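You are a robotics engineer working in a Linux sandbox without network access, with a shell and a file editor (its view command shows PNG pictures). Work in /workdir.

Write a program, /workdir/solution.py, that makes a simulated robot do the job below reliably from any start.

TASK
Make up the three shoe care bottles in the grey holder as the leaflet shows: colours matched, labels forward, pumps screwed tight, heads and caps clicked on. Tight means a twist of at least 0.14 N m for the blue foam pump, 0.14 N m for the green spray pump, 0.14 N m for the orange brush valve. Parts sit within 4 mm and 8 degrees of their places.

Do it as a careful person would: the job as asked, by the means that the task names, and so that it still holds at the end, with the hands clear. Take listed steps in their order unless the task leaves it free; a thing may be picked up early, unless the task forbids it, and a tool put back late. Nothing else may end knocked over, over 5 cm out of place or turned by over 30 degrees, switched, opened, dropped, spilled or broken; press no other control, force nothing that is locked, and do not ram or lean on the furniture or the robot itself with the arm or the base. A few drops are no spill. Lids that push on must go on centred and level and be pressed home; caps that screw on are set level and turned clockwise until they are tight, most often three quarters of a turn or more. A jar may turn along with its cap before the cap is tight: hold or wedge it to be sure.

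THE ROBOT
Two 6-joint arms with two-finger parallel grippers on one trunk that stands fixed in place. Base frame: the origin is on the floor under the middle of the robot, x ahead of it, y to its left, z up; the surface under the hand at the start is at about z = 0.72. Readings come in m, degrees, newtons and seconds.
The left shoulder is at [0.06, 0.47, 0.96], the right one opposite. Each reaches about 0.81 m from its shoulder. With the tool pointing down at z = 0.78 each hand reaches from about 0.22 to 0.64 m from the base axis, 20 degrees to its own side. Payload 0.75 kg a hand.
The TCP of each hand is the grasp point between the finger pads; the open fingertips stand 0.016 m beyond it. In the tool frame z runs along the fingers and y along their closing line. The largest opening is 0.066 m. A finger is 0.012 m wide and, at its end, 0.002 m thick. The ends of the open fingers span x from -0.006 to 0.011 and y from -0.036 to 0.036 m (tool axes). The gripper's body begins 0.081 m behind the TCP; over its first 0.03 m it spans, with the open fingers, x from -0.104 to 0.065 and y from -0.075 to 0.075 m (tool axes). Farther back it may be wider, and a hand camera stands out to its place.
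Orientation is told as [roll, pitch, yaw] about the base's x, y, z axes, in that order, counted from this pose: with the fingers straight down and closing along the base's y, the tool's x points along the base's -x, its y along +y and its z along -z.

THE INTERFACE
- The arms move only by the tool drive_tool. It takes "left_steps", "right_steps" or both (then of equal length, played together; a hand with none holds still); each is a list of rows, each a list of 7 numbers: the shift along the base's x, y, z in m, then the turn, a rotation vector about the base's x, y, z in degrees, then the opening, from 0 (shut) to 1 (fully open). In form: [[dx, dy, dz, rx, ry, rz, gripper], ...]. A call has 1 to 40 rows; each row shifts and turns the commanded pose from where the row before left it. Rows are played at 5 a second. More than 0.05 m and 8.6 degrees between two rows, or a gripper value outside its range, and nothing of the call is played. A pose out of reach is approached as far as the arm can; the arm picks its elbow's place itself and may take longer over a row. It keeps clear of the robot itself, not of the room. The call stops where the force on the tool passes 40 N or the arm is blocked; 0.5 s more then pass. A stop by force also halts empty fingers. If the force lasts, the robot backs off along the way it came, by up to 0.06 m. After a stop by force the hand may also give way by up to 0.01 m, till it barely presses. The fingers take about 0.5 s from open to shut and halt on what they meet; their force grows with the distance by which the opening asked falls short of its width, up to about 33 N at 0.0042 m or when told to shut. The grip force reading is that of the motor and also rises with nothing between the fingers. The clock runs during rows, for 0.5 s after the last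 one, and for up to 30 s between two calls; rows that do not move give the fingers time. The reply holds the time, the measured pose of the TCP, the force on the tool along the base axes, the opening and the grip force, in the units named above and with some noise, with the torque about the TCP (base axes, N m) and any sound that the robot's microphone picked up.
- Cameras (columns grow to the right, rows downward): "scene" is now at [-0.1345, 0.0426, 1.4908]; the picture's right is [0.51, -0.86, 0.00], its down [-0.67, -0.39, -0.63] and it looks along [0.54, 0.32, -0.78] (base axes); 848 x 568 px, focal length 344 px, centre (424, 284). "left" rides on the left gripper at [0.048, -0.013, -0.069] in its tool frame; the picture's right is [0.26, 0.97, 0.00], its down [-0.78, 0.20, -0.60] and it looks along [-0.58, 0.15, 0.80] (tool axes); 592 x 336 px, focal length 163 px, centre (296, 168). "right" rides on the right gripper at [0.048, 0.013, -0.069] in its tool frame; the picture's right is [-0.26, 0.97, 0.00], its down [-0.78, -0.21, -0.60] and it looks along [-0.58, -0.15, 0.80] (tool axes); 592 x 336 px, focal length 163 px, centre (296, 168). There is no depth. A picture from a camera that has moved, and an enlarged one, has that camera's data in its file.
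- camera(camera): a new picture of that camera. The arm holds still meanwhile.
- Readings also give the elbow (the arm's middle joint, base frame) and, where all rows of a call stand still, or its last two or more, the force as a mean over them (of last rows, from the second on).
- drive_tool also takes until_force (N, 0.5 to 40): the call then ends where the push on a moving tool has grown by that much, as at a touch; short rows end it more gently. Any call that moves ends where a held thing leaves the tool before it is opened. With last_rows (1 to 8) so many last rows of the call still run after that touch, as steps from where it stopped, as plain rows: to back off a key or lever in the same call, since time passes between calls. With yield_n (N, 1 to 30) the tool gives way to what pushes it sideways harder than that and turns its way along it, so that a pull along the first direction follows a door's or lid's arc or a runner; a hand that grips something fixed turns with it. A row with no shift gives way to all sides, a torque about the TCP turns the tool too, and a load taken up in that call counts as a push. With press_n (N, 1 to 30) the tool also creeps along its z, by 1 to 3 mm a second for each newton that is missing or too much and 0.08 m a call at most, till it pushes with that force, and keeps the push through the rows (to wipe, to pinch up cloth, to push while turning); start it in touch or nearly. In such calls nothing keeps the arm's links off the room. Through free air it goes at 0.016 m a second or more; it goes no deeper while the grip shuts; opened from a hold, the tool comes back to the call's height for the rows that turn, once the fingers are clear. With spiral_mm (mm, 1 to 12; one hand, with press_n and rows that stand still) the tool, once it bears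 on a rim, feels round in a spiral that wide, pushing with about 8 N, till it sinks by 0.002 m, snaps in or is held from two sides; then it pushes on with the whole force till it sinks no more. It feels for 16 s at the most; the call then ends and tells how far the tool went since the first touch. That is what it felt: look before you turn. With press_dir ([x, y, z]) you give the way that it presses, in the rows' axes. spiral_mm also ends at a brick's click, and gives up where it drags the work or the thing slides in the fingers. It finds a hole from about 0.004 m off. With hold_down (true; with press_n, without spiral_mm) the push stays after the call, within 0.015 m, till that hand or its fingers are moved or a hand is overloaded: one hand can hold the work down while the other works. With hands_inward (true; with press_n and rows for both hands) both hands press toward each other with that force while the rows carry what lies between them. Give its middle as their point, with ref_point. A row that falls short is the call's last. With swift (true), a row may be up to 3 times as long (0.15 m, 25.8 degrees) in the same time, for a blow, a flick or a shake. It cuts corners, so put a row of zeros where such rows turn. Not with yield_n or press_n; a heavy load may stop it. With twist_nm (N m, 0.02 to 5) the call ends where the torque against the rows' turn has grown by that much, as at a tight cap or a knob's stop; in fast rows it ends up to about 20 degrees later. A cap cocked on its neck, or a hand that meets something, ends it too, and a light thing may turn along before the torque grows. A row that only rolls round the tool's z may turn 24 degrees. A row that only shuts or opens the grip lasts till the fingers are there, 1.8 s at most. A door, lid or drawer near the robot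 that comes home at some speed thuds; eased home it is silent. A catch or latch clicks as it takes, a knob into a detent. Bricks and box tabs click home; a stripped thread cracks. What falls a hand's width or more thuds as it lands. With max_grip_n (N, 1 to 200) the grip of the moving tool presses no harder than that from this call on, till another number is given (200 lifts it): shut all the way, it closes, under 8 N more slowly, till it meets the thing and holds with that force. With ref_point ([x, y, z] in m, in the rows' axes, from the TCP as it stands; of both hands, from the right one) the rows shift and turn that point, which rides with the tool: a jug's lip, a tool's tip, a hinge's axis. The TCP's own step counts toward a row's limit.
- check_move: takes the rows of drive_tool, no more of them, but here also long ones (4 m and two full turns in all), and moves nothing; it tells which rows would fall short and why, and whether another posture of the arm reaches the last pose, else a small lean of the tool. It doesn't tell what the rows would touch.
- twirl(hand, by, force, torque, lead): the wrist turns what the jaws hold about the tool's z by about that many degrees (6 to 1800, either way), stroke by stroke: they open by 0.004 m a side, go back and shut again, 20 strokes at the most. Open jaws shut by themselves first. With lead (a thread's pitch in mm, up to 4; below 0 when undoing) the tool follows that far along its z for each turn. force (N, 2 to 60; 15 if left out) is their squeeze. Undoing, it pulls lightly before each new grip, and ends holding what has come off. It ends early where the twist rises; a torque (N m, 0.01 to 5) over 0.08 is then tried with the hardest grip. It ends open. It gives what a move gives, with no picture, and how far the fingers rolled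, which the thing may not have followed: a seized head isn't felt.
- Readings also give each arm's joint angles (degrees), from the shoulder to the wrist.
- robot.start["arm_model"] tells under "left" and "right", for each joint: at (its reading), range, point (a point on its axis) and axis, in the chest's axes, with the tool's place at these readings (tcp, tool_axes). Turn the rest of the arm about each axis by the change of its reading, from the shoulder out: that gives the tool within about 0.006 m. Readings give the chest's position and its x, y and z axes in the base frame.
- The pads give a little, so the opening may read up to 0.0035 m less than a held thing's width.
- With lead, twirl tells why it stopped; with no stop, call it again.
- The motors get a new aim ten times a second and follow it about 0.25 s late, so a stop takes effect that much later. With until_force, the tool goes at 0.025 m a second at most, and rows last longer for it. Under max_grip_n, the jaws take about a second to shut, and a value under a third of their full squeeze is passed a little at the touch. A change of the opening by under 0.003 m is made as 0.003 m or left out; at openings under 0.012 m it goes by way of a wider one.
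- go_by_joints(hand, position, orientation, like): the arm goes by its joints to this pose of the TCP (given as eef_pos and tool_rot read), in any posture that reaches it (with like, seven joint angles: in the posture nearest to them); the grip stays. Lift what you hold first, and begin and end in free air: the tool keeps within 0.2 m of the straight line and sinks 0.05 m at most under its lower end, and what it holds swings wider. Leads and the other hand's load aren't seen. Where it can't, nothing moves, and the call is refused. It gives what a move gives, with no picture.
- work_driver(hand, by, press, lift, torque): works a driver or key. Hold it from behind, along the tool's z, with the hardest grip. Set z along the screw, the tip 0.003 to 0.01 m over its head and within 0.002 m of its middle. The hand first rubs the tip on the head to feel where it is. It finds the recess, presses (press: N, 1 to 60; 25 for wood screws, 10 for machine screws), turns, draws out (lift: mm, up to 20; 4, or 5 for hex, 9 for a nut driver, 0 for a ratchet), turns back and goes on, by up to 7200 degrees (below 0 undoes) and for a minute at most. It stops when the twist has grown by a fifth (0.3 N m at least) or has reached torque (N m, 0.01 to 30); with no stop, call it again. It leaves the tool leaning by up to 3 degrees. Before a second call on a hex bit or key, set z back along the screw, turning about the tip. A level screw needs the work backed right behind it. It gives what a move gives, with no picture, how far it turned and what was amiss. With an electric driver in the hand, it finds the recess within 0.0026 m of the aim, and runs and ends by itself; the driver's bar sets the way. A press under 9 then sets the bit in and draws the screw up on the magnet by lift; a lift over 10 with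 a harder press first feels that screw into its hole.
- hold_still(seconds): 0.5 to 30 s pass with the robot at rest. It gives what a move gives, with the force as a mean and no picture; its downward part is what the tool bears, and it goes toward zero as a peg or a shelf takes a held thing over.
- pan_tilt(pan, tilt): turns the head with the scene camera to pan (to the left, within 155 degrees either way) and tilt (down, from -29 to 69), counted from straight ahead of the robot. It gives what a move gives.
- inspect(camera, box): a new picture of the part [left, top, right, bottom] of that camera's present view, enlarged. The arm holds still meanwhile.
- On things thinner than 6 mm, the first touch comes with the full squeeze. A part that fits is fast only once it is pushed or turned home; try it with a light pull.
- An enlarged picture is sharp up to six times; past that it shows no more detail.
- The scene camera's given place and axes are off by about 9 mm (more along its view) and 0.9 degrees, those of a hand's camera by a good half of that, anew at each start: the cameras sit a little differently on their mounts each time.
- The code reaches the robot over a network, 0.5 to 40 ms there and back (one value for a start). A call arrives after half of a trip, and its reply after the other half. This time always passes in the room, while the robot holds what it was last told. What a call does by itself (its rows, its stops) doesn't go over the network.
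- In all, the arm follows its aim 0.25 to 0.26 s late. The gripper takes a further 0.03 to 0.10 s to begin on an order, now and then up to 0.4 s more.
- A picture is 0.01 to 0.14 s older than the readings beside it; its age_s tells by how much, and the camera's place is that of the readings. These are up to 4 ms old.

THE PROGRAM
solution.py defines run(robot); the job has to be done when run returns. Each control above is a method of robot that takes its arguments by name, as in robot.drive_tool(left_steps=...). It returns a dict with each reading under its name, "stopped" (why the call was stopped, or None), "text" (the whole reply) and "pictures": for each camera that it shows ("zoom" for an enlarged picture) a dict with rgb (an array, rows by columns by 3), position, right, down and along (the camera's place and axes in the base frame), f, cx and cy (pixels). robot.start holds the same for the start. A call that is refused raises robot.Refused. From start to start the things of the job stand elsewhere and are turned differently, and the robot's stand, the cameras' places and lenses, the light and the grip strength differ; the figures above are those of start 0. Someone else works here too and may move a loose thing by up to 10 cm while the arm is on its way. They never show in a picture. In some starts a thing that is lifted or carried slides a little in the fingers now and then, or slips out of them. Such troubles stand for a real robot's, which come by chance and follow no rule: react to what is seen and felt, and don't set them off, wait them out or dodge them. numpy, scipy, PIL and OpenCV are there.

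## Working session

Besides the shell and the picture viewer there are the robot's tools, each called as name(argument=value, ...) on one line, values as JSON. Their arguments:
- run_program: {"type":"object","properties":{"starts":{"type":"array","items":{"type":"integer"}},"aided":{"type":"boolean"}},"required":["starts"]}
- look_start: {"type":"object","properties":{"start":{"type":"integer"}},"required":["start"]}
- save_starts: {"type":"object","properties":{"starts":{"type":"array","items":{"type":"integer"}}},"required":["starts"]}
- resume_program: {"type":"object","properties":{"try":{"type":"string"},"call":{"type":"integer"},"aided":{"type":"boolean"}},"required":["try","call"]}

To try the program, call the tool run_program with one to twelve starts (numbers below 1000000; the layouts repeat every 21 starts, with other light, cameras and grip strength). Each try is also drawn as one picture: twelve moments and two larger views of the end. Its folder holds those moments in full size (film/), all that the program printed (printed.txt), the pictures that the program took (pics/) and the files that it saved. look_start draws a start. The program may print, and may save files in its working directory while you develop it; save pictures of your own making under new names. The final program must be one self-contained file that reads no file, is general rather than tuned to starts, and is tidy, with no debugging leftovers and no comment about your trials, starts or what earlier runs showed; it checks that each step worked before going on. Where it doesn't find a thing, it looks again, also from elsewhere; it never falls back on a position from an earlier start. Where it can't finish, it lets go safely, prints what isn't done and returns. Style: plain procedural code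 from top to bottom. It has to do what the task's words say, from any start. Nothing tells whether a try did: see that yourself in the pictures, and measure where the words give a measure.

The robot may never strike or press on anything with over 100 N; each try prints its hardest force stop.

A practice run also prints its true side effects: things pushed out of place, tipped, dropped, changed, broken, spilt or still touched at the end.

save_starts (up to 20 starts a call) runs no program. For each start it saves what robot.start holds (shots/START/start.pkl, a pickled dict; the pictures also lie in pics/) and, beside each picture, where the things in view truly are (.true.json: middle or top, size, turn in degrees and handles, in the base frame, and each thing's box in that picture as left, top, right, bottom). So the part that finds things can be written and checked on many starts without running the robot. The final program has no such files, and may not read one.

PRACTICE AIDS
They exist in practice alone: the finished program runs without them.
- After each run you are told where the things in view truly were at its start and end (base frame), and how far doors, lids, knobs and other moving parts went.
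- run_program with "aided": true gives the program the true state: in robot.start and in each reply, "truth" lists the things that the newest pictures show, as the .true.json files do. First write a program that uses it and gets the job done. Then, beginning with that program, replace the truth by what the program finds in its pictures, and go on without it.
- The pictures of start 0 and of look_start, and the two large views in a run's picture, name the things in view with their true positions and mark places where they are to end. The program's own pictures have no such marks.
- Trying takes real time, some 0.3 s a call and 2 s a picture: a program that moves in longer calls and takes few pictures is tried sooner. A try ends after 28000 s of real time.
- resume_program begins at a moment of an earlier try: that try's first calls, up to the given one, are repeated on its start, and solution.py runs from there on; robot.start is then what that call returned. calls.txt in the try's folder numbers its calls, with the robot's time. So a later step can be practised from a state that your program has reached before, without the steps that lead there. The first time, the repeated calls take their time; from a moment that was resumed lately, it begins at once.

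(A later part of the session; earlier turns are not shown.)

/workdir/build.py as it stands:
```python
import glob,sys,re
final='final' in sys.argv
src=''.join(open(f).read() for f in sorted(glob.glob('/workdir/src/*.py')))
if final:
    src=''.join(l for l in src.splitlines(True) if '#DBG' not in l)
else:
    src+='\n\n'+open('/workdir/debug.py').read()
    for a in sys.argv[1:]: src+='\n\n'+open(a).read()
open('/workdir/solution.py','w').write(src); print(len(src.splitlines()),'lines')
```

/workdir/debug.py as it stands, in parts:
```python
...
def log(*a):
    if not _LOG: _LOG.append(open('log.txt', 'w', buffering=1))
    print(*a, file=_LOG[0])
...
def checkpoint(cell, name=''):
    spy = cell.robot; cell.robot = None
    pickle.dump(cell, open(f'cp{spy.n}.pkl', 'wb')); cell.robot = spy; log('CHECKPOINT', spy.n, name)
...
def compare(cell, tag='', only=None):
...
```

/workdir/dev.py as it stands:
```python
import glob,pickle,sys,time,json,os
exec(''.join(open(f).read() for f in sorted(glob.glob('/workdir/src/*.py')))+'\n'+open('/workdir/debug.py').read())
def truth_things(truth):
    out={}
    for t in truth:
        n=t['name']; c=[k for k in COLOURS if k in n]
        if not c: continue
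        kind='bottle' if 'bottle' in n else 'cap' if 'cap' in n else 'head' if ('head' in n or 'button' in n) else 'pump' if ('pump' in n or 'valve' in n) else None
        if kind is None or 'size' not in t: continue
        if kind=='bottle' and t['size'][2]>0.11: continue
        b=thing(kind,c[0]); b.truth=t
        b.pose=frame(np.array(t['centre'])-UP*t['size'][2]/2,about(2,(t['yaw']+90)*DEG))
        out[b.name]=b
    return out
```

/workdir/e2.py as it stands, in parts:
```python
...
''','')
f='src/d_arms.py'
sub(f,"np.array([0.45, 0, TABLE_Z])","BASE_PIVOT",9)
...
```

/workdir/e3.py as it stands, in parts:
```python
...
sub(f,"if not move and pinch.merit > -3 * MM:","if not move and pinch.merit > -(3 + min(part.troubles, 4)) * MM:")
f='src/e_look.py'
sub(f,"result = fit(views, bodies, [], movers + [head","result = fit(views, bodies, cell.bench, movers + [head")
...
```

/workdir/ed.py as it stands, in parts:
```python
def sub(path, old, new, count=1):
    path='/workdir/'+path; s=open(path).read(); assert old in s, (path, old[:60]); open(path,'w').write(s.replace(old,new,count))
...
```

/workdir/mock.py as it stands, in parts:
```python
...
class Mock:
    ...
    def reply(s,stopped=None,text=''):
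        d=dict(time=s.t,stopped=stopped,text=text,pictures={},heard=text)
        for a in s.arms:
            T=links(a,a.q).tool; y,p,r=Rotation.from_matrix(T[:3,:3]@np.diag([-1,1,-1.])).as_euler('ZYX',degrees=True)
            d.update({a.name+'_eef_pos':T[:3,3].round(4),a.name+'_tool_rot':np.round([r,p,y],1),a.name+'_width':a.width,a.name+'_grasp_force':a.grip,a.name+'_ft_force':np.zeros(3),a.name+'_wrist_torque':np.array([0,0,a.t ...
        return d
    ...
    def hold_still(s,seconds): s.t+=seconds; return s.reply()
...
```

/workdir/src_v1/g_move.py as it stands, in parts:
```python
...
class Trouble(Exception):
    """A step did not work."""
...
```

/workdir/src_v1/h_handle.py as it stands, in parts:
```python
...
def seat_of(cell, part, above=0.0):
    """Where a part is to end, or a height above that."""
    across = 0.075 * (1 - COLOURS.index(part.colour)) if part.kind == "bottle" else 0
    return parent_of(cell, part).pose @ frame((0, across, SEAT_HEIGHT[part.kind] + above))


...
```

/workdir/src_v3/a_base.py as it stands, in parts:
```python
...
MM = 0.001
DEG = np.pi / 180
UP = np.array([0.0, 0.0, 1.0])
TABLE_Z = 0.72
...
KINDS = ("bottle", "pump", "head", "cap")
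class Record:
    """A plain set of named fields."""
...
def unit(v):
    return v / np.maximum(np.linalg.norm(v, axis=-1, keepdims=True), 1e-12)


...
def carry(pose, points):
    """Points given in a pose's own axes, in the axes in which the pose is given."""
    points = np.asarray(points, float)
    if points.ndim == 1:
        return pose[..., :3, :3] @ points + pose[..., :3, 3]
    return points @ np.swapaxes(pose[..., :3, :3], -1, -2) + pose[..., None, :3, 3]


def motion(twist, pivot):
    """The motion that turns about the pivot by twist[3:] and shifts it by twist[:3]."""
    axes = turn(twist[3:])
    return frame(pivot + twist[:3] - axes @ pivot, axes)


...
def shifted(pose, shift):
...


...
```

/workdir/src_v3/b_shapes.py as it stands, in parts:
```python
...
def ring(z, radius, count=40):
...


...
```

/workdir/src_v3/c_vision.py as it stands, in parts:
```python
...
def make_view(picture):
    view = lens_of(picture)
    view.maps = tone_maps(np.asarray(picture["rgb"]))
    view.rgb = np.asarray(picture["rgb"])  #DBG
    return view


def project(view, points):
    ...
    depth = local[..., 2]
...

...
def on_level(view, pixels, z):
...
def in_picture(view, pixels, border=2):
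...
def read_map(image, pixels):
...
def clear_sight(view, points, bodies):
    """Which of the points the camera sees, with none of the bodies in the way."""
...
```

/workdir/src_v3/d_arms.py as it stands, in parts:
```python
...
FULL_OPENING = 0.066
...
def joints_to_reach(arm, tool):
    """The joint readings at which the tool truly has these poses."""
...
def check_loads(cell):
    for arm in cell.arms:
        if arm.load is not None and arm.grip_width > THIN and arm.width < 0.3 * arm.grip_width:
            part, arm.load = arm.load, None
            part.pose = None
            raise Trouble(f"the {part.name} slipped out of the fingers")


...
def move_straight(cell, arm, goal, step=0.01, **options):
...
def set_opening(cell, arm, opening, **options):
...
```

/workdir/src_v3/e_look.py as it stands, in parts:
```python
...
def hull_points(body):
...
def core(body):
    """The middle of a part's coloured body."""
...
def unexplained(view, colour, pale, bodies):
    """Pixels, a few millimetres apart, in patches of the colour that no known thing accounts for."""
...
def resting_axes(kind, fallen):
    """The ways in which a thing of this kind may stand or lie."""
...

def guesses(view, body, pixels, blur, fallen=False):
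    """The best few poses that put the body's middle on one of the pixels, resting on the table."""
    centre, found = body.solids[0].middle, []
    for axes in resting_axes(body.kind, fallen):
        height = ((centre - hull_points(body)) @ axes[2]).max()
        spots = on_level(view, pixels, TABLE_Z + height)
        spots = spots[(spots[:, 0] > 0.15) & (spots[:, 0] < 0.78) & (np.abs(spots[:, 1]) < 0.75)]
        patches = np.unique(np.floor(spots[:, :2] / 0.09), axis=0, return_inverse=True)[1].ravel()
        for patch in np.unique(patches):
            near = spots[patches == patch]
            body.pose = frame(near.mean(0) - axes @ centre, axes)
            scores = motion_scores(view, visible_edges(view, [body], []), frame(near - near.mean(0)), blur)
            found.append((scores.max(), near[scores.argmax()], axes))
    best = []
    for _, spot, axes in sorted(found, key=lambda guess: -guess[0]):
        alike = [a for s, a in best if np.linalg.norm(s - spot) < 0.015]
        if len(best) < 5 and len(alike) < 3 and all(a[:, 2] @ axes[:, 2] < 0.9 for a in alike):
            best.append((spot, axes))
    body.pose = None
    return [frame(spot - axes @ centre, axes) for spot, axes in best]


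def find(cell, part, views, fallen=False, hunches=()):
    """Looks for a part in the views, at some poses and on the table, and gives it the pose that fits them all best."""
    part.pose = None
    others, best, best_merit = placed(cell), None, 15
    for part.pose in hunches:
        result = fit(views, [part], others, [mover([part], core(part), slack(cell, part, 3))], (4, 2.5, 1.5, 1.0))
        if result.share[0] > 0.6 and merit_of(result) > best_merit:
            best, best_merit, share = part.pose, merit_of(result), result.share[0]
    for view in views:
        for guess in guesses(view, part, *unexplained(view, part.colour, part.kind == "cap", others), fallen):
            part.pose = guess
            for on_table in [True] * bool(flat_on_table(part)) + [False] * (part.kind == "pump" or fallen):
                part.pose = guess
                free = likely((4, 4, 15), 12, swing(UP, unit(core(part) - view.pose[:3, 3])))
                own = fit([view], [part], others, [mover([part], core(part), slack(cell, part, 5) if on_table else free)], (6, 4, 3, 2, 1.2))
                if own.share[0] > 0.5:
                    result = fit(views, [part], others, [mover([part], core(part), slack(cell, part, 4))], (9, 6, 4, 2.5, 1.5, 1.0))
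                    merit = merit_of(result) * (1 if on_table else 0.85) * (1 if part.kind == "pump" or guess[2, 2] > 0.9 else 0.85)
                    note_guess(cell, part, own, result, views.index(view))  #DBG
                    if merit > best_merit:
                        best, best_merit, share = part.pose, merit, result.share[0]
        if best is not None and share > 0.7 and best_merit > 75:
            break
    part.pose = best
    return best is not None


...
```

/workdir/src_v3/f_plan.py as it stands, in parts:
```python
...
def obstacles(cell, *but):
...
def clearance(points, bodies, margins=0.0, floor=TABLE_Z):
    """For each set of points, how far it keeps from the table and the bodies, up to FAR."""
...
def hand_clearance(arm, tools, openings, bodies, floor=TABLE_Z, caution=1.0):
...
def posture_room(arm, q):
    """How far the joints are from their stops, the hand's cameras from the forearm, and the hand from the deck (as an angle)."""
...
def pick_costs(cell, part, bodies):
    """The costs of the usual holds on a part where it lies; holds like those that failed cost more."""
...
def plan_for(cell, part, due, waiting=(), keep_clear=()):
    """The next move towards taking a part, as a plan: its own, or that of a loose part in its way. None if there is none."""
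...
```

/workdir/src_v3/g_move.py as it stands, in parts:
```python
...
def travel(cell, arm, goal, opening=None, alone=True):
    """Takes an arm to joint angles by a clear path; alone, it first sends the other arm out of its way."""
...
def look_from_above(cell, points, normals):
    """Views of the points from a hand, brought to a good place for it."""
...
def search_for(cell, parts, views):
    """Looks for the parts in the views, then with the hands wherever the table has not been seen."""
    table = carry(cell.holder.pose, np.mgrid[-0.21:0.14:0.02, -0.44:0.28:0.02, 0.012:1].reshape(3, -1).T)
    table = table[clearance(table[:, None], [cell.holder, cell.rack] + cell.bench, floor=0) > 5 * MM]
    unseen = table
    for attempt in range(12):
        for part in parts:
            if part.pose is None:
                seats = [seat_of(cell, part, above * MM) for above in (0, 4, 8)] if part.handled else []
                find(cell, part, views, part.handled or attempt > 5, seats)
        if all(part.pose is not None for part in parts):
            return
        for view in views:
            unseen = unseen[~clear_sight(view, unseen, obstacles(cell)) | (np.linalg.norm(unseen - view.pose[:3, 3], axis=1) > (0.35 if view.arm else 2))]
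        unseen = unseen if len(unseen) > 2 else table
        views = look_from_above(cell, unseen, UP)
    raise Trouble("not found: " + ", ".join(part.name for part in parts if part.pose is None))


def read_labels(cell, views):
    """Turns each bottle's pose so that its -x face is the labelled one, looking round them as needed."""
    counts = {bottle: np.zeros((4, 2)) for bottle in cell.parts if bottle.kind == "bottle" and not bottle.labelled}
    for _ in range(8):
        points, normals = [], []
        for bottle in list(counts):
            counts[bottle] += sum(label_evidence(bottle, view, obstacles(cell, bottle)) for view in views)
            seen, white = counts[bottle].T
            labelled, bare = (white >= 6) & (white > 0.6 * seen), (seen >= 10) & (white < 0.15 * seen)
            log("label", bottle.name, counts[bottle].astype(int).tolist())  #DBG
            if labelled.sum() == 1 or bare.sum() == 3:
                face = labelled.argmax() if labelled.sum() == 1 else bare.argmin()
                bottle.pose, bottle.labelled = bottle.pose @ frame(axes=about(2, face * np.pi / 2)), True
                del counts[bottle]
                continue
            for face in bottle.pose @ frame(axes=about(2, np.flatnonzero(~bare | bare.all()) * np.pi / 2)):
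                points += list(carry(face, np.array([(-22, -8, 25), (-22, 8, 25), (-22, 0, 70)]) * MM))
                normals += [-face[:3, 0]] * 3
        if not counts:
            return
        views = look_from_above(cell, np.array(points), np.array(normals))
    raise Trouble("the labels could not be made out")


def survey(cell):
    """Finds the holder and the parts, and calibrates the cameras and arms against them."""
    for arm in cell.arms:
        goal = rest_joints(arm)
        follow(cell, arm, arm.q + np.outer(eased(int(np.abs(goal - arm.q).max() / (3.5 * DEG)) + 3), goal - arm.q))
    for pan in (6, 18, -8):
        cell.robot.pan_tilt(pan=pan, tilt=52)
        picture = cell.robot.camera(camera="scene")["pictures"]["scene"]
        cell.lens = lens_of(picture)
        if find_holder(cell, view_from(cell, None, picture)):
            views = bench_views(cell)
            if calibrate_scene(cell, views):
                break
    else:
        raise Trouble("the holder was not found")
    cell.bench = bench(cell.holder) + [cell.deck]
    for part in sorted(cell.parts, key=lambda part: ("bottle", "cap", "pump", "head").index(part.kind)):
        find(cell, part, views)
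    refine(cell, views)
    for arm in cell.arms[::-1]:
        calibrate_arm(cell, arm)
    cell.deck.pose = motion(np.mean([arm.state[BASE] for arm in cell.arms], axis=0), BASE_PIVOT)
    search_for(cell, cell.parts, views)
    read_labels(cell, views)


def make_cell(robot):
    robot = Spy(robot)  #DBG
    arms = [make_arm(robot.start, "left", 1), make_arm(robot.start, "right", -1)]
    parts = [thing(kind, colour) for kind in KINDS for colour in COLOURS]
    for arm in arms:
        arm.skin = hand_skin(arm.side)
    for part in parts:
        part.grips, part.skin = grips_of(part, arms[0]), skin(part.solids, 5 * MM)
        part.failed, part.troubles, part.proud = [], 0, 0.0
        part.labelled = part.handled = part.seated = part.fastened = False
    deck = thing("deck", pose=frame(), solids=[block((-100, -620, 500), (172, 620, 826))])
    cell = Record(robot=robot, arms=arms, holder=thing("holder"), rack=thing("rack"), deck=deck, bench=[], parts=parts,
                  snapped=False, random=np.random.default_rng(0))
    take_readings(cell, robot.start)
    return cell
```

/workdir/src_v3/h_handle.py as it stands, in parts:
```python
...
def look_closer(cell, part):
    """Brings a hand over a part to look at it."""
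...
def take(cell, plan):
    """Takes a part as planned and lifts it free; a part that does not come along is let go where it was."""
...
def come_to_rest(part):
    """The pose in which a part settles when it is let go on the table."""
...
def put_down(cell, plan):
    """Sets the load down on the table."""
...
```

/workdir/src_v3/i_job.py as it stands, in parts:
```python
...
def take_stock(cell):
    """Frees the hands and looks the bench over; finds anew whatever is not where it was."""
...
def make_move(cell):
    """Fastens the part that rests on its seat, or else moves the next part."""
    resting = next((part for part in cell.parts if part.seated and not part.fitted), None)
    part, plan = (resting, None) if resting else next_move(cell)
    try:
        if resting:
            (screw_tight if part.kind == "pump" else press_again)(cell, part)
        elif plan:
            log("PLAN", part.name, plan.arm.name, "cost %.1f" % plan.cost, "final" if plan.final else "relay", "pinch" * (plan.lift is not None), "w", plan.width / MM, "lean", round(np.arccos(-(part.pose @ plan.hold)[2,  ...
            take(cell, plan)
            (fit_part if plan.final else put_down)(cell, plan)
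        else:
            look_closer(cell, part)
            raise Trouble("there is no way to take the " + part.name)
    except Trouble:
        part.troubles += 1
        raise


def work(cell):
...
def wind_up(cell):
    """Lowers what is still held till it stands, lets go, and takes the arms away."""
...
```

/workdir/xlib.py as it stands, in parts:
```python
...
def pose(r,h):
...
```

```bash
cd /workdir; cat > t30.py <<'E'
import re,sys,glob,collections
past={'bottle':{26:29.5,-3:2},'pump':{68:73,2:8.5},'head':{3:10.6},'cap':{13:17,-1:6.5}}
st=collections.defaultdict(list); lu=collections.defaultdict(int); 
for f in sorted(glob.glob(f'runs/{sys.argv[1]}_start*/log.txt')):
    kind=None
    for l in open(f):
        w=l.split()
        if l.startswith('PLAN'): kind=w[2]; col=w[1]
        if l.startswith('line up'): lu[kind]+=1
        if l.startswith('lowered'):
            if 'start13' in f and kind=='head' and col=='green' and sys.argv[1]=='026': continue
            d=int(w[1]); st[kind,d].append((float(w[2]),float(w[3]),float(w[4]),w[5],f.split('/')[1][4:],col))
for k,v in st.items():
    bad=[x for x in v if x[1]>past[k[0]][k[1]] or x[3]!='True']
    print(k,len(v),'bad',len(bad),bad); print('    above',sorted(x[1] for x in v if x not in bad)); print('    beside',sorted(round(x[0],1) for x in v if x not in bad)[-6:])
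print(dict(lu))
E
python3 t30.py 026
```

```text
('bottle', 26) 51 bad 12 [(1.31, 30.4, 0.16, 'True', 'start11', 'blue'), (1.6, 31.0, 0.26, 'True', 'start13', 'blue'), (1.01, 30.5, 0.19, 'True', 'start13', 'blue'), (1.42, 30.7, 0.22, 'True', 'start13', 'blue'), (1.15, 29.7, 0.53, 'True', 'start13', 'orange'), (1.58, 30.7, 0.18, 'True', 'start15', 'blue'), (0.99, 30.7, 0.2, 'True', 'start15', 'blue'), (1.79, 31.0, 0.31, 'True', 'start15', 'green'), (2.55, 31.5, 0.25, 'True', 'start15', 'green'), (2.49, 31.5, 0.38, 'True', 'start15', 'green'), (2.01, 31.2, 0.08, 'True', 'start15', 'green'), (1.31, 30.1, 0.47, 'True', 'start21', 'blue')]
    above [22.9, 23.4, 23.7, 23.9, 23.9, 24.0, 24.2, 24.3, 24.3, 24.5, 24.8, 24.9, 25.0, 25.0, 25.1, 25.1, 25.1, 25.1, 25.1, 25.3, 25.4, 25.4, 26.1, 26.3, 26.3, 26.4, 26.4, 26.5, 26.6, 26.6, 26.7, 26.7, 26.7, 26.8, 27.1, 27.4, 28.6, 28.6, 29.1]
    beside [1.2, 1.3, 1.3, 1.4, 1.6, 1.7]
('bottle', -3) 39 bad 1 [(1.58, 2.3, 0.82, 'True', 'start15', 'orange')]
    above [-0.4, -0.4, -0.2, -0.1, -0.1, -0.1, -0.0, -0.0, -0.0, 0.1, 0.1, 0.1, 0.1, 0.1, 0.2, 0.2, 0.2, 0.2, 0.2, 0.2, 0.3, 0.3, 0.3, 0.3, 0.4, 0.4, 0.4, 0.5, 0.5, 0.5, 0.6, 0.6, 0.7, 0.7, 0.8, 0.8, 0.8, 0.9]
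    beside [1.4, 1.5, 1.5, 1.6, 1.7, 1.8]
('pump', 68) 37 bad 0 []
    above [65.7, 66.4, 67.3, 67.6, 67.6, 67.7, 67.7, 67.7, 67.7, 67.8, 67.8, 67.8, 67.8, 67.9, 67.9, 68.0, 68.0, 68.1, 68.2, 68.2, 68.3, 68.3, 68.4, 68.4, 68.5, 68.5, 68.9, 68.9, 69.1, 69.2, 69.4, 69.4, 69.4, 69.4, 69.7, 69.8, 69.9]
    beside [1.9, 1.9, 2.0, 2.0, 2.1, 4.7]
('pump', 2) 37 bad 1 [(2.72, 10.8, 8.8, 'True', 'start15', 'blue')]
    above [4.9, 5.1, 5.2, 5.3, 5.3, 5.3, 5.3, 5.3, 5.4, 5.4, 5.4, 5.4, 5.4, 5.4, 5.4, 5.4, 5.4, 5.5, 5.5, 5.5, 5.5, 5.5, 5.5, 5.5, 5.5, 5.6, 5.6, 5.6, 5.6, 5.7, 5.7, 5.7, 5.8, 5.9, 7.3, 7.9]
    beside [0.9, 1.1, 1.4, 1.7, 1.8, 2.3]
('head', 3) 39 bad 4 [(5.53, 11.0, 1.1, 'False', 'start15', 'blue'), (3.58, 12.0, 1.29, 'True', 'start15', 'orange'), (5.12, 12.1, 0.94, 'True', 'start15', 'orange'), (2.4, 12.6, 1.01, 'True', 'start18', 'blue')]
    above [6.6, 6.9, 7.0, 7.2, 7.2, 7.4, 7.4, 7.5, 7.5, 7.6, 7.6, 7.7, 7.9, 8.0, 8.0, 8.2, 8.2, 8.3, 8.3, 8.5, 8.6, 8.6, 8.6, 8.8, 8.8, 8.8, 8.8, 8.9, 8.9, 9.0, 9.3, 9.5, 9.6, 10.2, 10.4]
    beside [1.7, 1.8, 1.9, 2.7, 3.4, 3.7]
('cap', 13) 34 bad 0 []
    above [10.9, 11.7, 11.8, 12.0, 12.2, 12.2, 12.7, 12.8, 12.9, 12.9, 13.0, 13.0, 13.2, 13.3, 13.3, 13.4, 13.4, 13.5, 13.6, 13.6, 13.7, 13.8, 13.9, 14.0, 14.0, 14.1, 14.1, 14.2, 14.2, 14.3, 14.5, 14.7, 14.8, 16.2]
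    beside [2.5, 2.6, 2.7, 3.2, 3.4, 3.5]
('cap', -1) 33 bad 0 []
    above [0.9, 0.9, 1.0, 1.1, 1.1, 1.1, 1.1, 1.2, 1.2, 1.2, 1.2, 1.2, 1.3, 1.3, 1.3, 1.3, 1.3, 1.4, 1.4, 1.4, 1.5, 1.5, 1.5, 1.6, 1.6, 1.7, 3.2, 3.4, 4.4, 4.7, 5.4, 5.5, 5.9]
    beside [1.1, 1.2, 1.4, 1.5, 1.6, 1.7]
{'bottle': 131, 'pump': 105, 'head': 162, 'cap': 88}
```

```bash
cd /workdir; grep -nE "^FIT|CHECKPOINT.*hover" runs/026_start16/log.txt | grep -B1 -E "hover (blue|green|orange) (head|cap)" | cut -c1-60; sed -n '/def main/,$p' mont.py | head; cat mont.py | head -20
```

```text
962:FIT 103 l[-0.2 -0.1 0.2 0 -0 0] r[-0.8 0.1 -0 0.1 0.1 0]
964:CHECKPOINT 640 hover blue head
--
1033:FIT 112 l[-0.7 -0.4 -0.3 -0.1 -0.3 0.1] r[0.1 -0 -0 0 -
1035:CHECKPOINT 689 hover green head
--
1111:FIT 121 l[-0.2 -0.2 0.3 0.1 -0 0.1] r[0 -0 0 -0 0.2 0.1
1113:CHECKPOINT 738 hover orange head
--
1223:FIT 134 l[-0.1 0 0.3 0 -0 0] r[0.2 -0.1 0.9 0 -0 -0]  H
1225:CHECKPOINT 812 hover green cap
--
1301:FIT 145 l[0.2 -0.4 0 0.1 -0.1 0.1] r[-0.1 -0 -0 0.1 -0.
1303:CHECKPOINT 867 hover orange cap
--
1417:FIT 157 l[-0.1 -0.4 -0.3 0.1 -0.1 -0] r[0.3 0.2 0.3 -0 
1419:CHECKPOINT 944 hover blue cap
import sys,cv2,numpy as np
out,cols,scale=sys.argv[1],int(sys.argv[2]),float(sys.argv[3])
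ims=[cv2.imread(f) for f in sys.argv[4:]]
h,w=[int(round(v*scale)) for v in ims[0].shape[:2]]
o=[]
for f,i in zip(sys.argv[4:],ims):
    k=min(w/i.shape[1],h/i.shape[0]); i=cv2.resize(i,None,fx=k,fy=k,interpolation=cv2.INTER_AREA)[:h,:w]
    c=np.zeros((h,w,3),'uint8'); c[:i.shape[0],:i.shape[1]]=i
    cv2.putText(c,f.split('/')[-1][:-4],(3,14),0,0.5,(255,0,255),1); o.append(c)
while len(o)%cols: o.append(np.zeros_like(o[0]))
cv2.imwrite(out,np.vstack([np.hstack(o[i:i+cols]) for i in range(0,len(o),cols)]))
```

```bash
cd /workdir; python3 mont.py v/a.png 2 0.5 runs/026_start16/fit{103,112,121,134,145,157}.jpg
```

```text
(no output)
```

View /workdir/v/a.png

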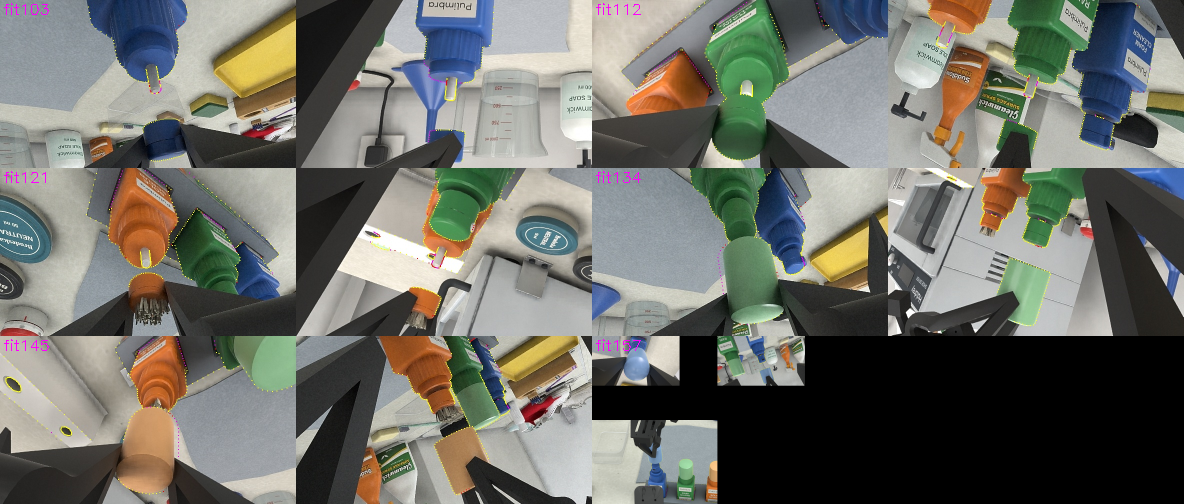

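```bash
cd /workdir; cat ed.py; grep -n "labelled" src/*.py mock.py t9.py | cut -c1-170; sed -n 1,38p mock.py | cut -c1-220; sed -n 110,130p mock.py | cut -c1-220
```

```text
def sub(path, old, new, count=1):
    path='/workdir/'+path; s=open(path).read(); assert old in s, (path, old[:60]); open(path,'w').write(s.replace(old,new,count))
def between(path, a, b, new):
    path='/workdir/'+path; s=open(path).read(); i=s.index(a); j=s.index(b,i) if b else len(s); open(path,'w').write(s[:i]+new+s[j:])
src/g_move.py:107:    """Turns each bottle's pose so that its -x face is the labelled one, looking round them as needed."""
src/g_move.py:108:    counts = {bottle: np.zeros((4, 2)) for bottle in cell.parts if bottle.kind == "bottle" and not bottle.labelled}
src/g_move.py:114:            labelled, bare = (white >= 6) & (white > 0.6 * seen), (seen >= 10) & (white < 0.15 * seen)
src/g_move.py:116:            if labelled.sum() == 1 or bare.sum() == 3:
src/g_move.py:117:                face = labelled.argmax() if labelled.sum() == 1 else bare.argmin()
src/g_move.py:118:                bottle.pose, bottle.labelled = bottle.pose @ frame(axes=about(2, face * np.pi / 2)), True
src/g_move.py:165:        part.labelled = part.handled = part.seated = part.fastened = False
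src/h_handle.py:241:    forward = part.kind != "bottle" or (part.labelled and abs(off.turn) < 6 * DEG)
src/i_job.py:43:            part.pose, part.fitted, part.labelled = None, False, False
src/i_job.py:45:            part.fitted = part.labelled = False
"""Offline stand-in for the robot: my own kinematics, servo and a painter's renderer. Only for catching bugs."""
from dev import *
import copy
LY=pickle.load(open('/workdir/layouts.pkl','rb'))
START=pickle.load(open('/workdir/shots/0/start.pkl','rb'))
RGB=dict(blue=(45,85,175),green=(45,130,55),orange=(225,120,45),white=(240,240,235),dark=(45,45,48),light=(245,245,245))
PALE=dict(blue=(140,175,225),green=(135,195,140),orange=(240,180,125))
class Mock:
    class Refused(Exception): pass
    def __init__(s,lay,seed=0):
        s.r=r=np.random.default_rng(seed); H,ps=LY[lay]; s.t=0
        s.holder=thing('holder',pose=frame(H)); s.rack=thing('rack',pose=frame(H+(-.073,-.225,0))); s.bench=bench(s.holder)
        s.parts=[thing(k,c,ps[f'{c} {k}'].copy()) for k in ('bottle','pump','head','cap') for c in COLOURS]
        for p in s.parts: p.skin=skin(p.solids,4*MM); p.screw=0; p.on=False
        s.arms=[make_arm(START,'left',1),make_arm(START,'right',-1)]
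        for a in s.arms:
            a.state=r.normal(size=30)*CALIBRATION_SIGMA*.6; a.state[BASE]=0; a.state[LOCAL]=0
            a.q=joints_for(a,read_tool(START,a.name)); a.cmd=links(a,a.aim+r.normal(size=6)*.2*DEG).tool; a.width=FULL_OPENING; a.grip=0; a.skin=hand_skin(a.side); a.tz=0; place_hand(a)
        s.err=motion(r.normal(size=6)*np.r_[[5*MM]*3,[.5*DEG]*3],np.array([-.13,.04,1.49])); s.lens=lens_of(START['pictures']['scene']); s.hits={}
        s.start={**s.reply(),'pictures':START['pictures']}
    def reply(s,stopped=None,text=''):
        d=dict(time=s.t,stopped=stopped,text=text,pictures={},heard=text)
        for a in s.arms:
            T=links(a,a.q).tool; y,p,r=Rotation.from_matrix(T[:3,:3]@np.diag([-1,1,-1.])).as_euler('ZYX',degrees=True)
            d.update({a.name+'_eef_pos':T[:3,3].round(4),a.name+'_tool_rot':np.round([r,p,y],1),a.name+'_width':a.width,a.name+'_grasp_force':a.grip,a.name+'_ft_force':np.zeros(3),a.name+'_wrist_torque':np.array([0,0,a.t
        return d
    def pan_tilt(s,pan,tilt):
        s.lens.pose=frame(s.lens.pose[:3,3],about(2,pan*DEG)@about(1,tilt*DEG)@np.array([[0,0,1.],[-1,0,0],[0,-1,0]])); return s.reply()
    def hold_still(s,seconds): s.t+=seconds; return s.reply()
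    def camera(s,camera): return s.inspect(camera,None)
    def inspect(s,camera,box):
        a=next((a for a in s.arms if a.name==camera),None); L=a.lens if a else s.lens
        read=links(a,a.q).tool@a.mount if a else L.pose; true=a.tool@true_mount(a) if a else s.err@L.pose
        k=L.size[0]/(box[2]-box[0]) if box else 1; c=((L.centre+.5)-(box[:2] if box else 0))*k
        v=Record(pose=true,f=L.f*k,centre=c-.5,size=L.size); im=np.full((L.size[1],L.size[0],3),(185,180,168),np.uint8); todo=[]
        for b in [s.holder,s.rack]+s.parts+s.bench[4:8]+[thing('hand',pose=x.tool,solids=finger_shape(x.width) if x is a else hand_shape(x.side,x.width)) for x in s.arms]:
            for p in b.solids:
                col=(PALE if b.kind=='cap' else RGB).get(p.tone,RGB['dark'] if b.kind=='hand' else (70,70,70) if b.kind=='holder' else (225,225,222))
if __name__=='__main__':
    os.makedirs('/workdir/v/m'+sys.argv[2],exist_ok=True); os.chdir('/workdir/v/m'+sys.argv[2])
    if sys.argv[1]!='-': exec(open('/workdir/'+sys.argv[1]).read())
    m=Mock(int(sys.argv[2])); t=time.time()
    try: run(m)
    finally: print('lay',sys.argv[2],'cpu %.0f'%(time.time()-t),'robot %.0f'%m.t,'hits',m.hits,'on',[short(p) for p in m.parts if p.on])
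```

```bash
cd /workdir; cat > e1.py <<'E'
from ed import *
sub('src/g_move.py','if bottle.kind == "bottle" and not bottle.labelled}','if bottle.kind == "bottle" and not bottle.oriented}')
sub('src/g_move.py','bottle.pose, bottle.labelled = bottle.pose @','bottle.pose, bottle.oriented = bottle.pose @')
sub('src/g_move.py','''        part.labelled = part.handled = part.seated = part.fastened = False
''','''        part.oriented = part.kind != "bottle"
        part.handled = part.seated = part.fastened = False
''')
sub('src/g_move.py','snapped=False, random','snapped=False, upset=False, random')
sub('src/g_move.py','part.handled or attempt > 5, seats)','part.handled or cell.upset or attempt > 5, seats)')
sub('src/h_handle.py','(part.labelled and','(part.oriented and')
sub('src/i_job.py','part.pose, part.fitted, part.labelled = None','part.pose, part.fitted, part.oriented = None')
sub('src/i_job.py','part.fitted = part.labelled = False','part.fitted = part.oriented = False')
sub('src/i_job.py','''    read_labels(cell, views)
    for part in cell.parts:
        if not part.fitted:
''','''    read_labels(cell, views)
    for part in cell.parts:
        if part.kind in KINDS[2:] and not part.oriented:
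            read_ends(cell, part, views)
        if not part.fitted:
''')
sub('src/i_job.py','''        part.troubles += 1
        raise
''','''        part.troubles += 1
        part.oriented &= part.kind == "bottle"
        raise
''')
sub('src/d_arms.py','''            part.pose = None
            raise Trouble(f"the {part.name} slipped''','''            part.pose, cell.upset = None, True
            raise Trouble(f"the {part.name} slipped''')
sub('src/c_vision.py','''    view.rgb = np.asarray(picture["rgb"])  #DBG
''','''    view.brightness = np.max(picture["rgb"], axis=2)
    view.rgb = np.asarray(picture["rgb"])  #DBG
''')
sub('src/e_look.py','''def guesses(view, body, pixels, blur, fallen=False):
    """The best few poses that put the body's middle on one of the pixels, resting on the table."""
    centre, found = body.solids[0].middle, []
    for axes in resting_axes(body.kind, fallen):
        height = ((centre - hull_points(body)) @ axes[2]).max()
        spots = on_level(view, pixels, TABLE_Z + height)
        spots = spots[(spots[:, 0] > 0.15) & (spots[:, 0] < 0.78) & (np.abs(spots[:, 1]) < 0.75)]
''','''def guesses(view, body, pixels, blur, fallen=False, perches=()):
    """The best few poses that put the body's middle on one of the pixels, resting on the table or on one of the perches."""
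    centre, found = body.solids[0].middle, []
    for axes, perch in itertools.product(resting_axes(body.kind, fallen), [None, *perches]):
        height = ((centre - hull_points(body)) @ axes[2]).max()
        spots = on_level(view, pixels, TABLE_Z + height + (hull_points(perch)[:, 2].max() if perch else 0))
        spots = spots[(spots[:, 0] > 0.15) & (spots[:, 0] < 0.78) & (np.abs(spots[:, 1]) < 0.75)]
        if perch:
            spots = spots[clearance(spots[:, None] - height * UP, [perch]) < 2 * MM]
''')
sub('src/e_look.py','''        for guess in guesses(view, part, *unexplained(view, part.colour, part.kind == "cap", others), fallen):
''','''        pixels, blur = unexplained(view, part.colour, part.kind == "cap", others)
        for guess in guesses(view, part, pixels, blur, fallen, [cell.holder, cell.rack] * cell.upset):
''')
open('/workdir/src/e_look.py','a').write('''

def end_faces(part):
    """Points on the foot and on the top of a head or a cap, and the way that each of the two faces."""
    body = part.solids[0]
    disc = np.vstack([ring(0, share * body.points[:, 0].max(), int(30 * share) + 1) for share in (0, 0.15, 0.3, 0.5, 0.7)])
    return carry(part.pose, disc + np.outer((0, 2), body.middle)[:, None]), np.outer((-1, 1), part.pose[:3, 2])


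def end_evidence(part, view, bodies):
    """Above 0 if the view shows the foot of a head or a cap open or its top closed, below 0 if the reverse."""
    evidence = 0.0
    for sign, points, normal in zip((1, -1), *end_faces(part)):
        sight = view.pose[:3, 3] - points[0]
        slant = unit(sight) @ normal
        note_end(part, view, points, normal, sign, slant, bodies)  #DBG
        if slant > 0.4 and slant * view.f * MM > 0.7 * np.linalg.norm(sight) and clear_sight(view, points, bodies).all():
            dark, usual = np.percentile(read_map(view.brightness, project(view, points)[0]), (8, 65))
            evidence += sign * np.clip((0.72 - dark / (usual + 1)) / 0.1, -1, 1)
    return evidence
''')
sub('src/g_move.py','''def survey(cell):''','''def read_ends(cell, part, views):
    """Turns the pose of a head or a cap so that its foot is the open end, looking at the ends as needed."""
    evidence = sum(end_evidence(part, view, obstacles(cell, part)) for view in views)
    for _ in range(3):
        if abs(evidence) < 0.9:
            points, normals = end_faces(part)
            views = look_from_above(cell, points[:, 0], normals)
            evidence += sum(end_evidence(part, view, obstacles(cell, part)) for view in views)
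    log("ENDS", part.name, round(evidence, 2), part.pose[:3, 2])  #DBG
    if evidence < 0:
        part.pose = motion(np.r_[0, 0, 0, np.pi * part.pose[:3, 0]], core(part)) @ part.pose
    part.oriented = abs(evidence) >= 0.9


def survey(cell):''')
open('/workdir/debug.py','a').write('''def note_end(part, view, points, normal, sign, slant, bodies):
    if slant < 0.15: return
    R = part.solids[0].points[:, 0].max(); g = np.linspace(-1.3, 1.3, 64) * R
    P = points[0] + g[:, None, None] * part.pose[:3, 0] + g[None, :, None] * part.pose[:3, 1]; px = project(view, P)[0].astype(np.float32)
    if not in_picture(view, px[32, 32]): return
    patch = cv2.remap(view.rgb, px[..., 0], px[..., 1], cv2.INTER_LINEAR)
    with open('ends.pkl', 'ab') as f: pickle.dump(dict(name=part.name, sign=sign, slant=slant, scale=view.f * MM / np.linalg.norm(view.pose[:3, 3] - points[0]), clear=clear_sight(view, points, bodies).mean(), patch=patch, cam=view.arm.name if view.arm else 'scene', axis=part.pose[:3, 2].copy(), share=getattr(part, 'share', 0)), f)
''')
E
python3 e1.py; cat > exp20.py <<'E'
def drop(cell, part):
    plan = plan_for(cell, part, False)
    if plan is None or plan.part is not part: return False
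    take(cell, plan); arm = plan.arm
    seat = seat_of(cell, part) if cell.random.uniform() < 0.5 else plan.pose
    goal = joints_to_reach(arm, shifted(plan.tool, 0.09 * UP))
    tilt = motion(np.r_[0, 0, 0.03, unit(np.r_[cell.random.normal(size=2), 0]) * cell.random.uniform(15, 45) * DEG], core(part)) @ arm.tool
    q = joints_to_reach(arm, tilt)
    if posture_room(arm, q) > 0 and hand_clearance(arm, tilt[None], arm.width, obstacles(cell, part))[0] > 5 * MM: travel(cell, arm, q)
    else: move_straight(cell, arm, shifted(arm.tool, 0.03 * UP))
    log('DROP', part.name, (core(part) / MM).round(0), part.pose[:3, 2])
    arm.load = None; set_opening(cell, arm, FULL_OPENING); cell.robot.hold_still(seconds=3)
    part.pose, cell.upset = None, True
    return True

def run(robot):
    cell = make_cell(robot); survey(cell); take_stock(cell)
    rng = np.random.default_rng(int(abs(robot.start['right_eef_pos'][0]) * 1e5)); cell.random = rng
    parts = [p for p in cell.parts if p.kind in KINDS[2:]]
    costs = {p: pick_costs(cell, p, obstacles(cell, p)).min() for p in parts}
    parts = [p for p in rng.permutation(np.array(parts, object)) if costs[p] < 4][:4]
    for n, part in enumerate(parts):
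        try:
            if not drop(cell, part): continue
        except Trouble as t:
            log('TROUBLE', t)
        spoil = n % 2 == 1
        for k in range(7):
            try:
                take_stock(cell); checkpoint(cell, 'stock')
                T = compare(cell, 'state', [part]).get(part.name)
                if cell.reply['time'] > 1150: break
                if part.pose[2, 2] > 0.99:
                    if T and T['tilt'] > 90:
                        log('WRONG WAY', part.name); part.pose = come_to_rest(Record(**{**vars(part), 'pose': motion(np.r_[0, 0, 0, np.pi * part.pose[:3, 0]], core(part)) @ part.pose})); part.oriented = True
                    elif spoil and k == 0:
                        drop(cell, part); spoil = False; continue
                    else: break
                if spoil and abs(part.pose[2, 2]) < 0.3:
                    log('SPOIL', part.name); part.pose = motion(np.r_[0, 0, 0, np.pi * part.pose[:3, 0]], core(part)) @ part.pose; spoil = False
                plan = plan_for(cell, part, False)
                if plan is None: log('NOPLAN', part.name); look_closer(cell, part); part.troubles += 1; continue
                log("PLAN", plan.part.name, plan.arm.name, "cost %.1f" % plan.cost, "pinch" * (plan.lift is not None), "from", plan.part.pose[:3, 2], "to", plan.pose[:3, 2], "t", cell.reply["time"])
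                take(cell, plan); put_down(cell, plan); plan.part.oriented = False
            except Trouble as t:
                log('TROUBLE', t); part.troubles += 1; part.oriented = False
        if cell.reply['time'] > 1000: break
    wind_up(cell)
E
export OMP_NUM_THREADS=1; python3 mock.py exp20.py 3 2>&1 | tail -5; grep -E "DROP|ENDS|PLAN|SPOIL|TROUBLE" v/m3/log.txt
```

```text
Looking for the green cap again.
Looking for the green head again.
Looking for the orange cap again.
Looking for the orange cap again.
lay 3 cpu 65 robot 249 hits {} on []
DROP blue cap [445 94 809] [-0.11 0.64 0.76]
ENDS blue cap 3.0 [-0 -0 1]
DROP green cap [425 -140 809] [0.26 0.02 0.97]
ENDS green cap 3.0 [-0 -0 1]
DROP green cap [425 -140 807] [-0.01 0.01 1]
ENDS green cap 3.0 [-0 -0 1]
DROP green head [310 -299 799] [-0.19 0.39 0.9]
ENDS green head 1.0 [-0 -0 1]
DROP orange cap [377 1 809] [-0 -0.01 1]
ENDS orange cap 1.0 [-0 -0 1]
DROP orange cap [377 1 809] [0.07 -0.44 0.89]
ENDS orange cap 1.0 [-0 -0 1]
```

```bash
cd /workdir; sed -i 's/cell.random.uniform(15, 45)/cell.random.uniform(25, 65)/' exp20.py; python3 - <<'E'
s=open('/workdir/exp20.py').read()
old=s[s.index("    tilt = motion("):s.index("    log('DROP'")]
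new='''    for _ in range(40):
        tilt = motion(np.r_[0, 0, 0.03, unit(np.r_[cell.random.normal(size=2), 0]) * cell.random.uniform(30, 65) * DEG], core(part)) @ arm.tool
        q = joints_to_reach(arm, tilt)
        if posture_room(arm, q) > 0 and np.abs(q - arm.q).max() < 1.3 and hand_clearance(arm, tilt[None], FULL_OPENING, obstacles(cell, part))[0] > 10 * MM:
            travel(cell, arm, q); break
'''
s=s.replace(old,new).replace("> 1150","> 1000").replace("if cell.reply['time'] > 1000: break\n    wind_up","if cell.reply['time'] > 850: break\n    wind_up")
open('/workdir/exp20.py','w').write(s)
E
grep -n "time'\]" exp20.py; python3 build.py exp20.py
```

```text
33:                if cell.reply['time'] > 1000: break
48:        if cell.reply['time'] > 850: break
2485 lines
```

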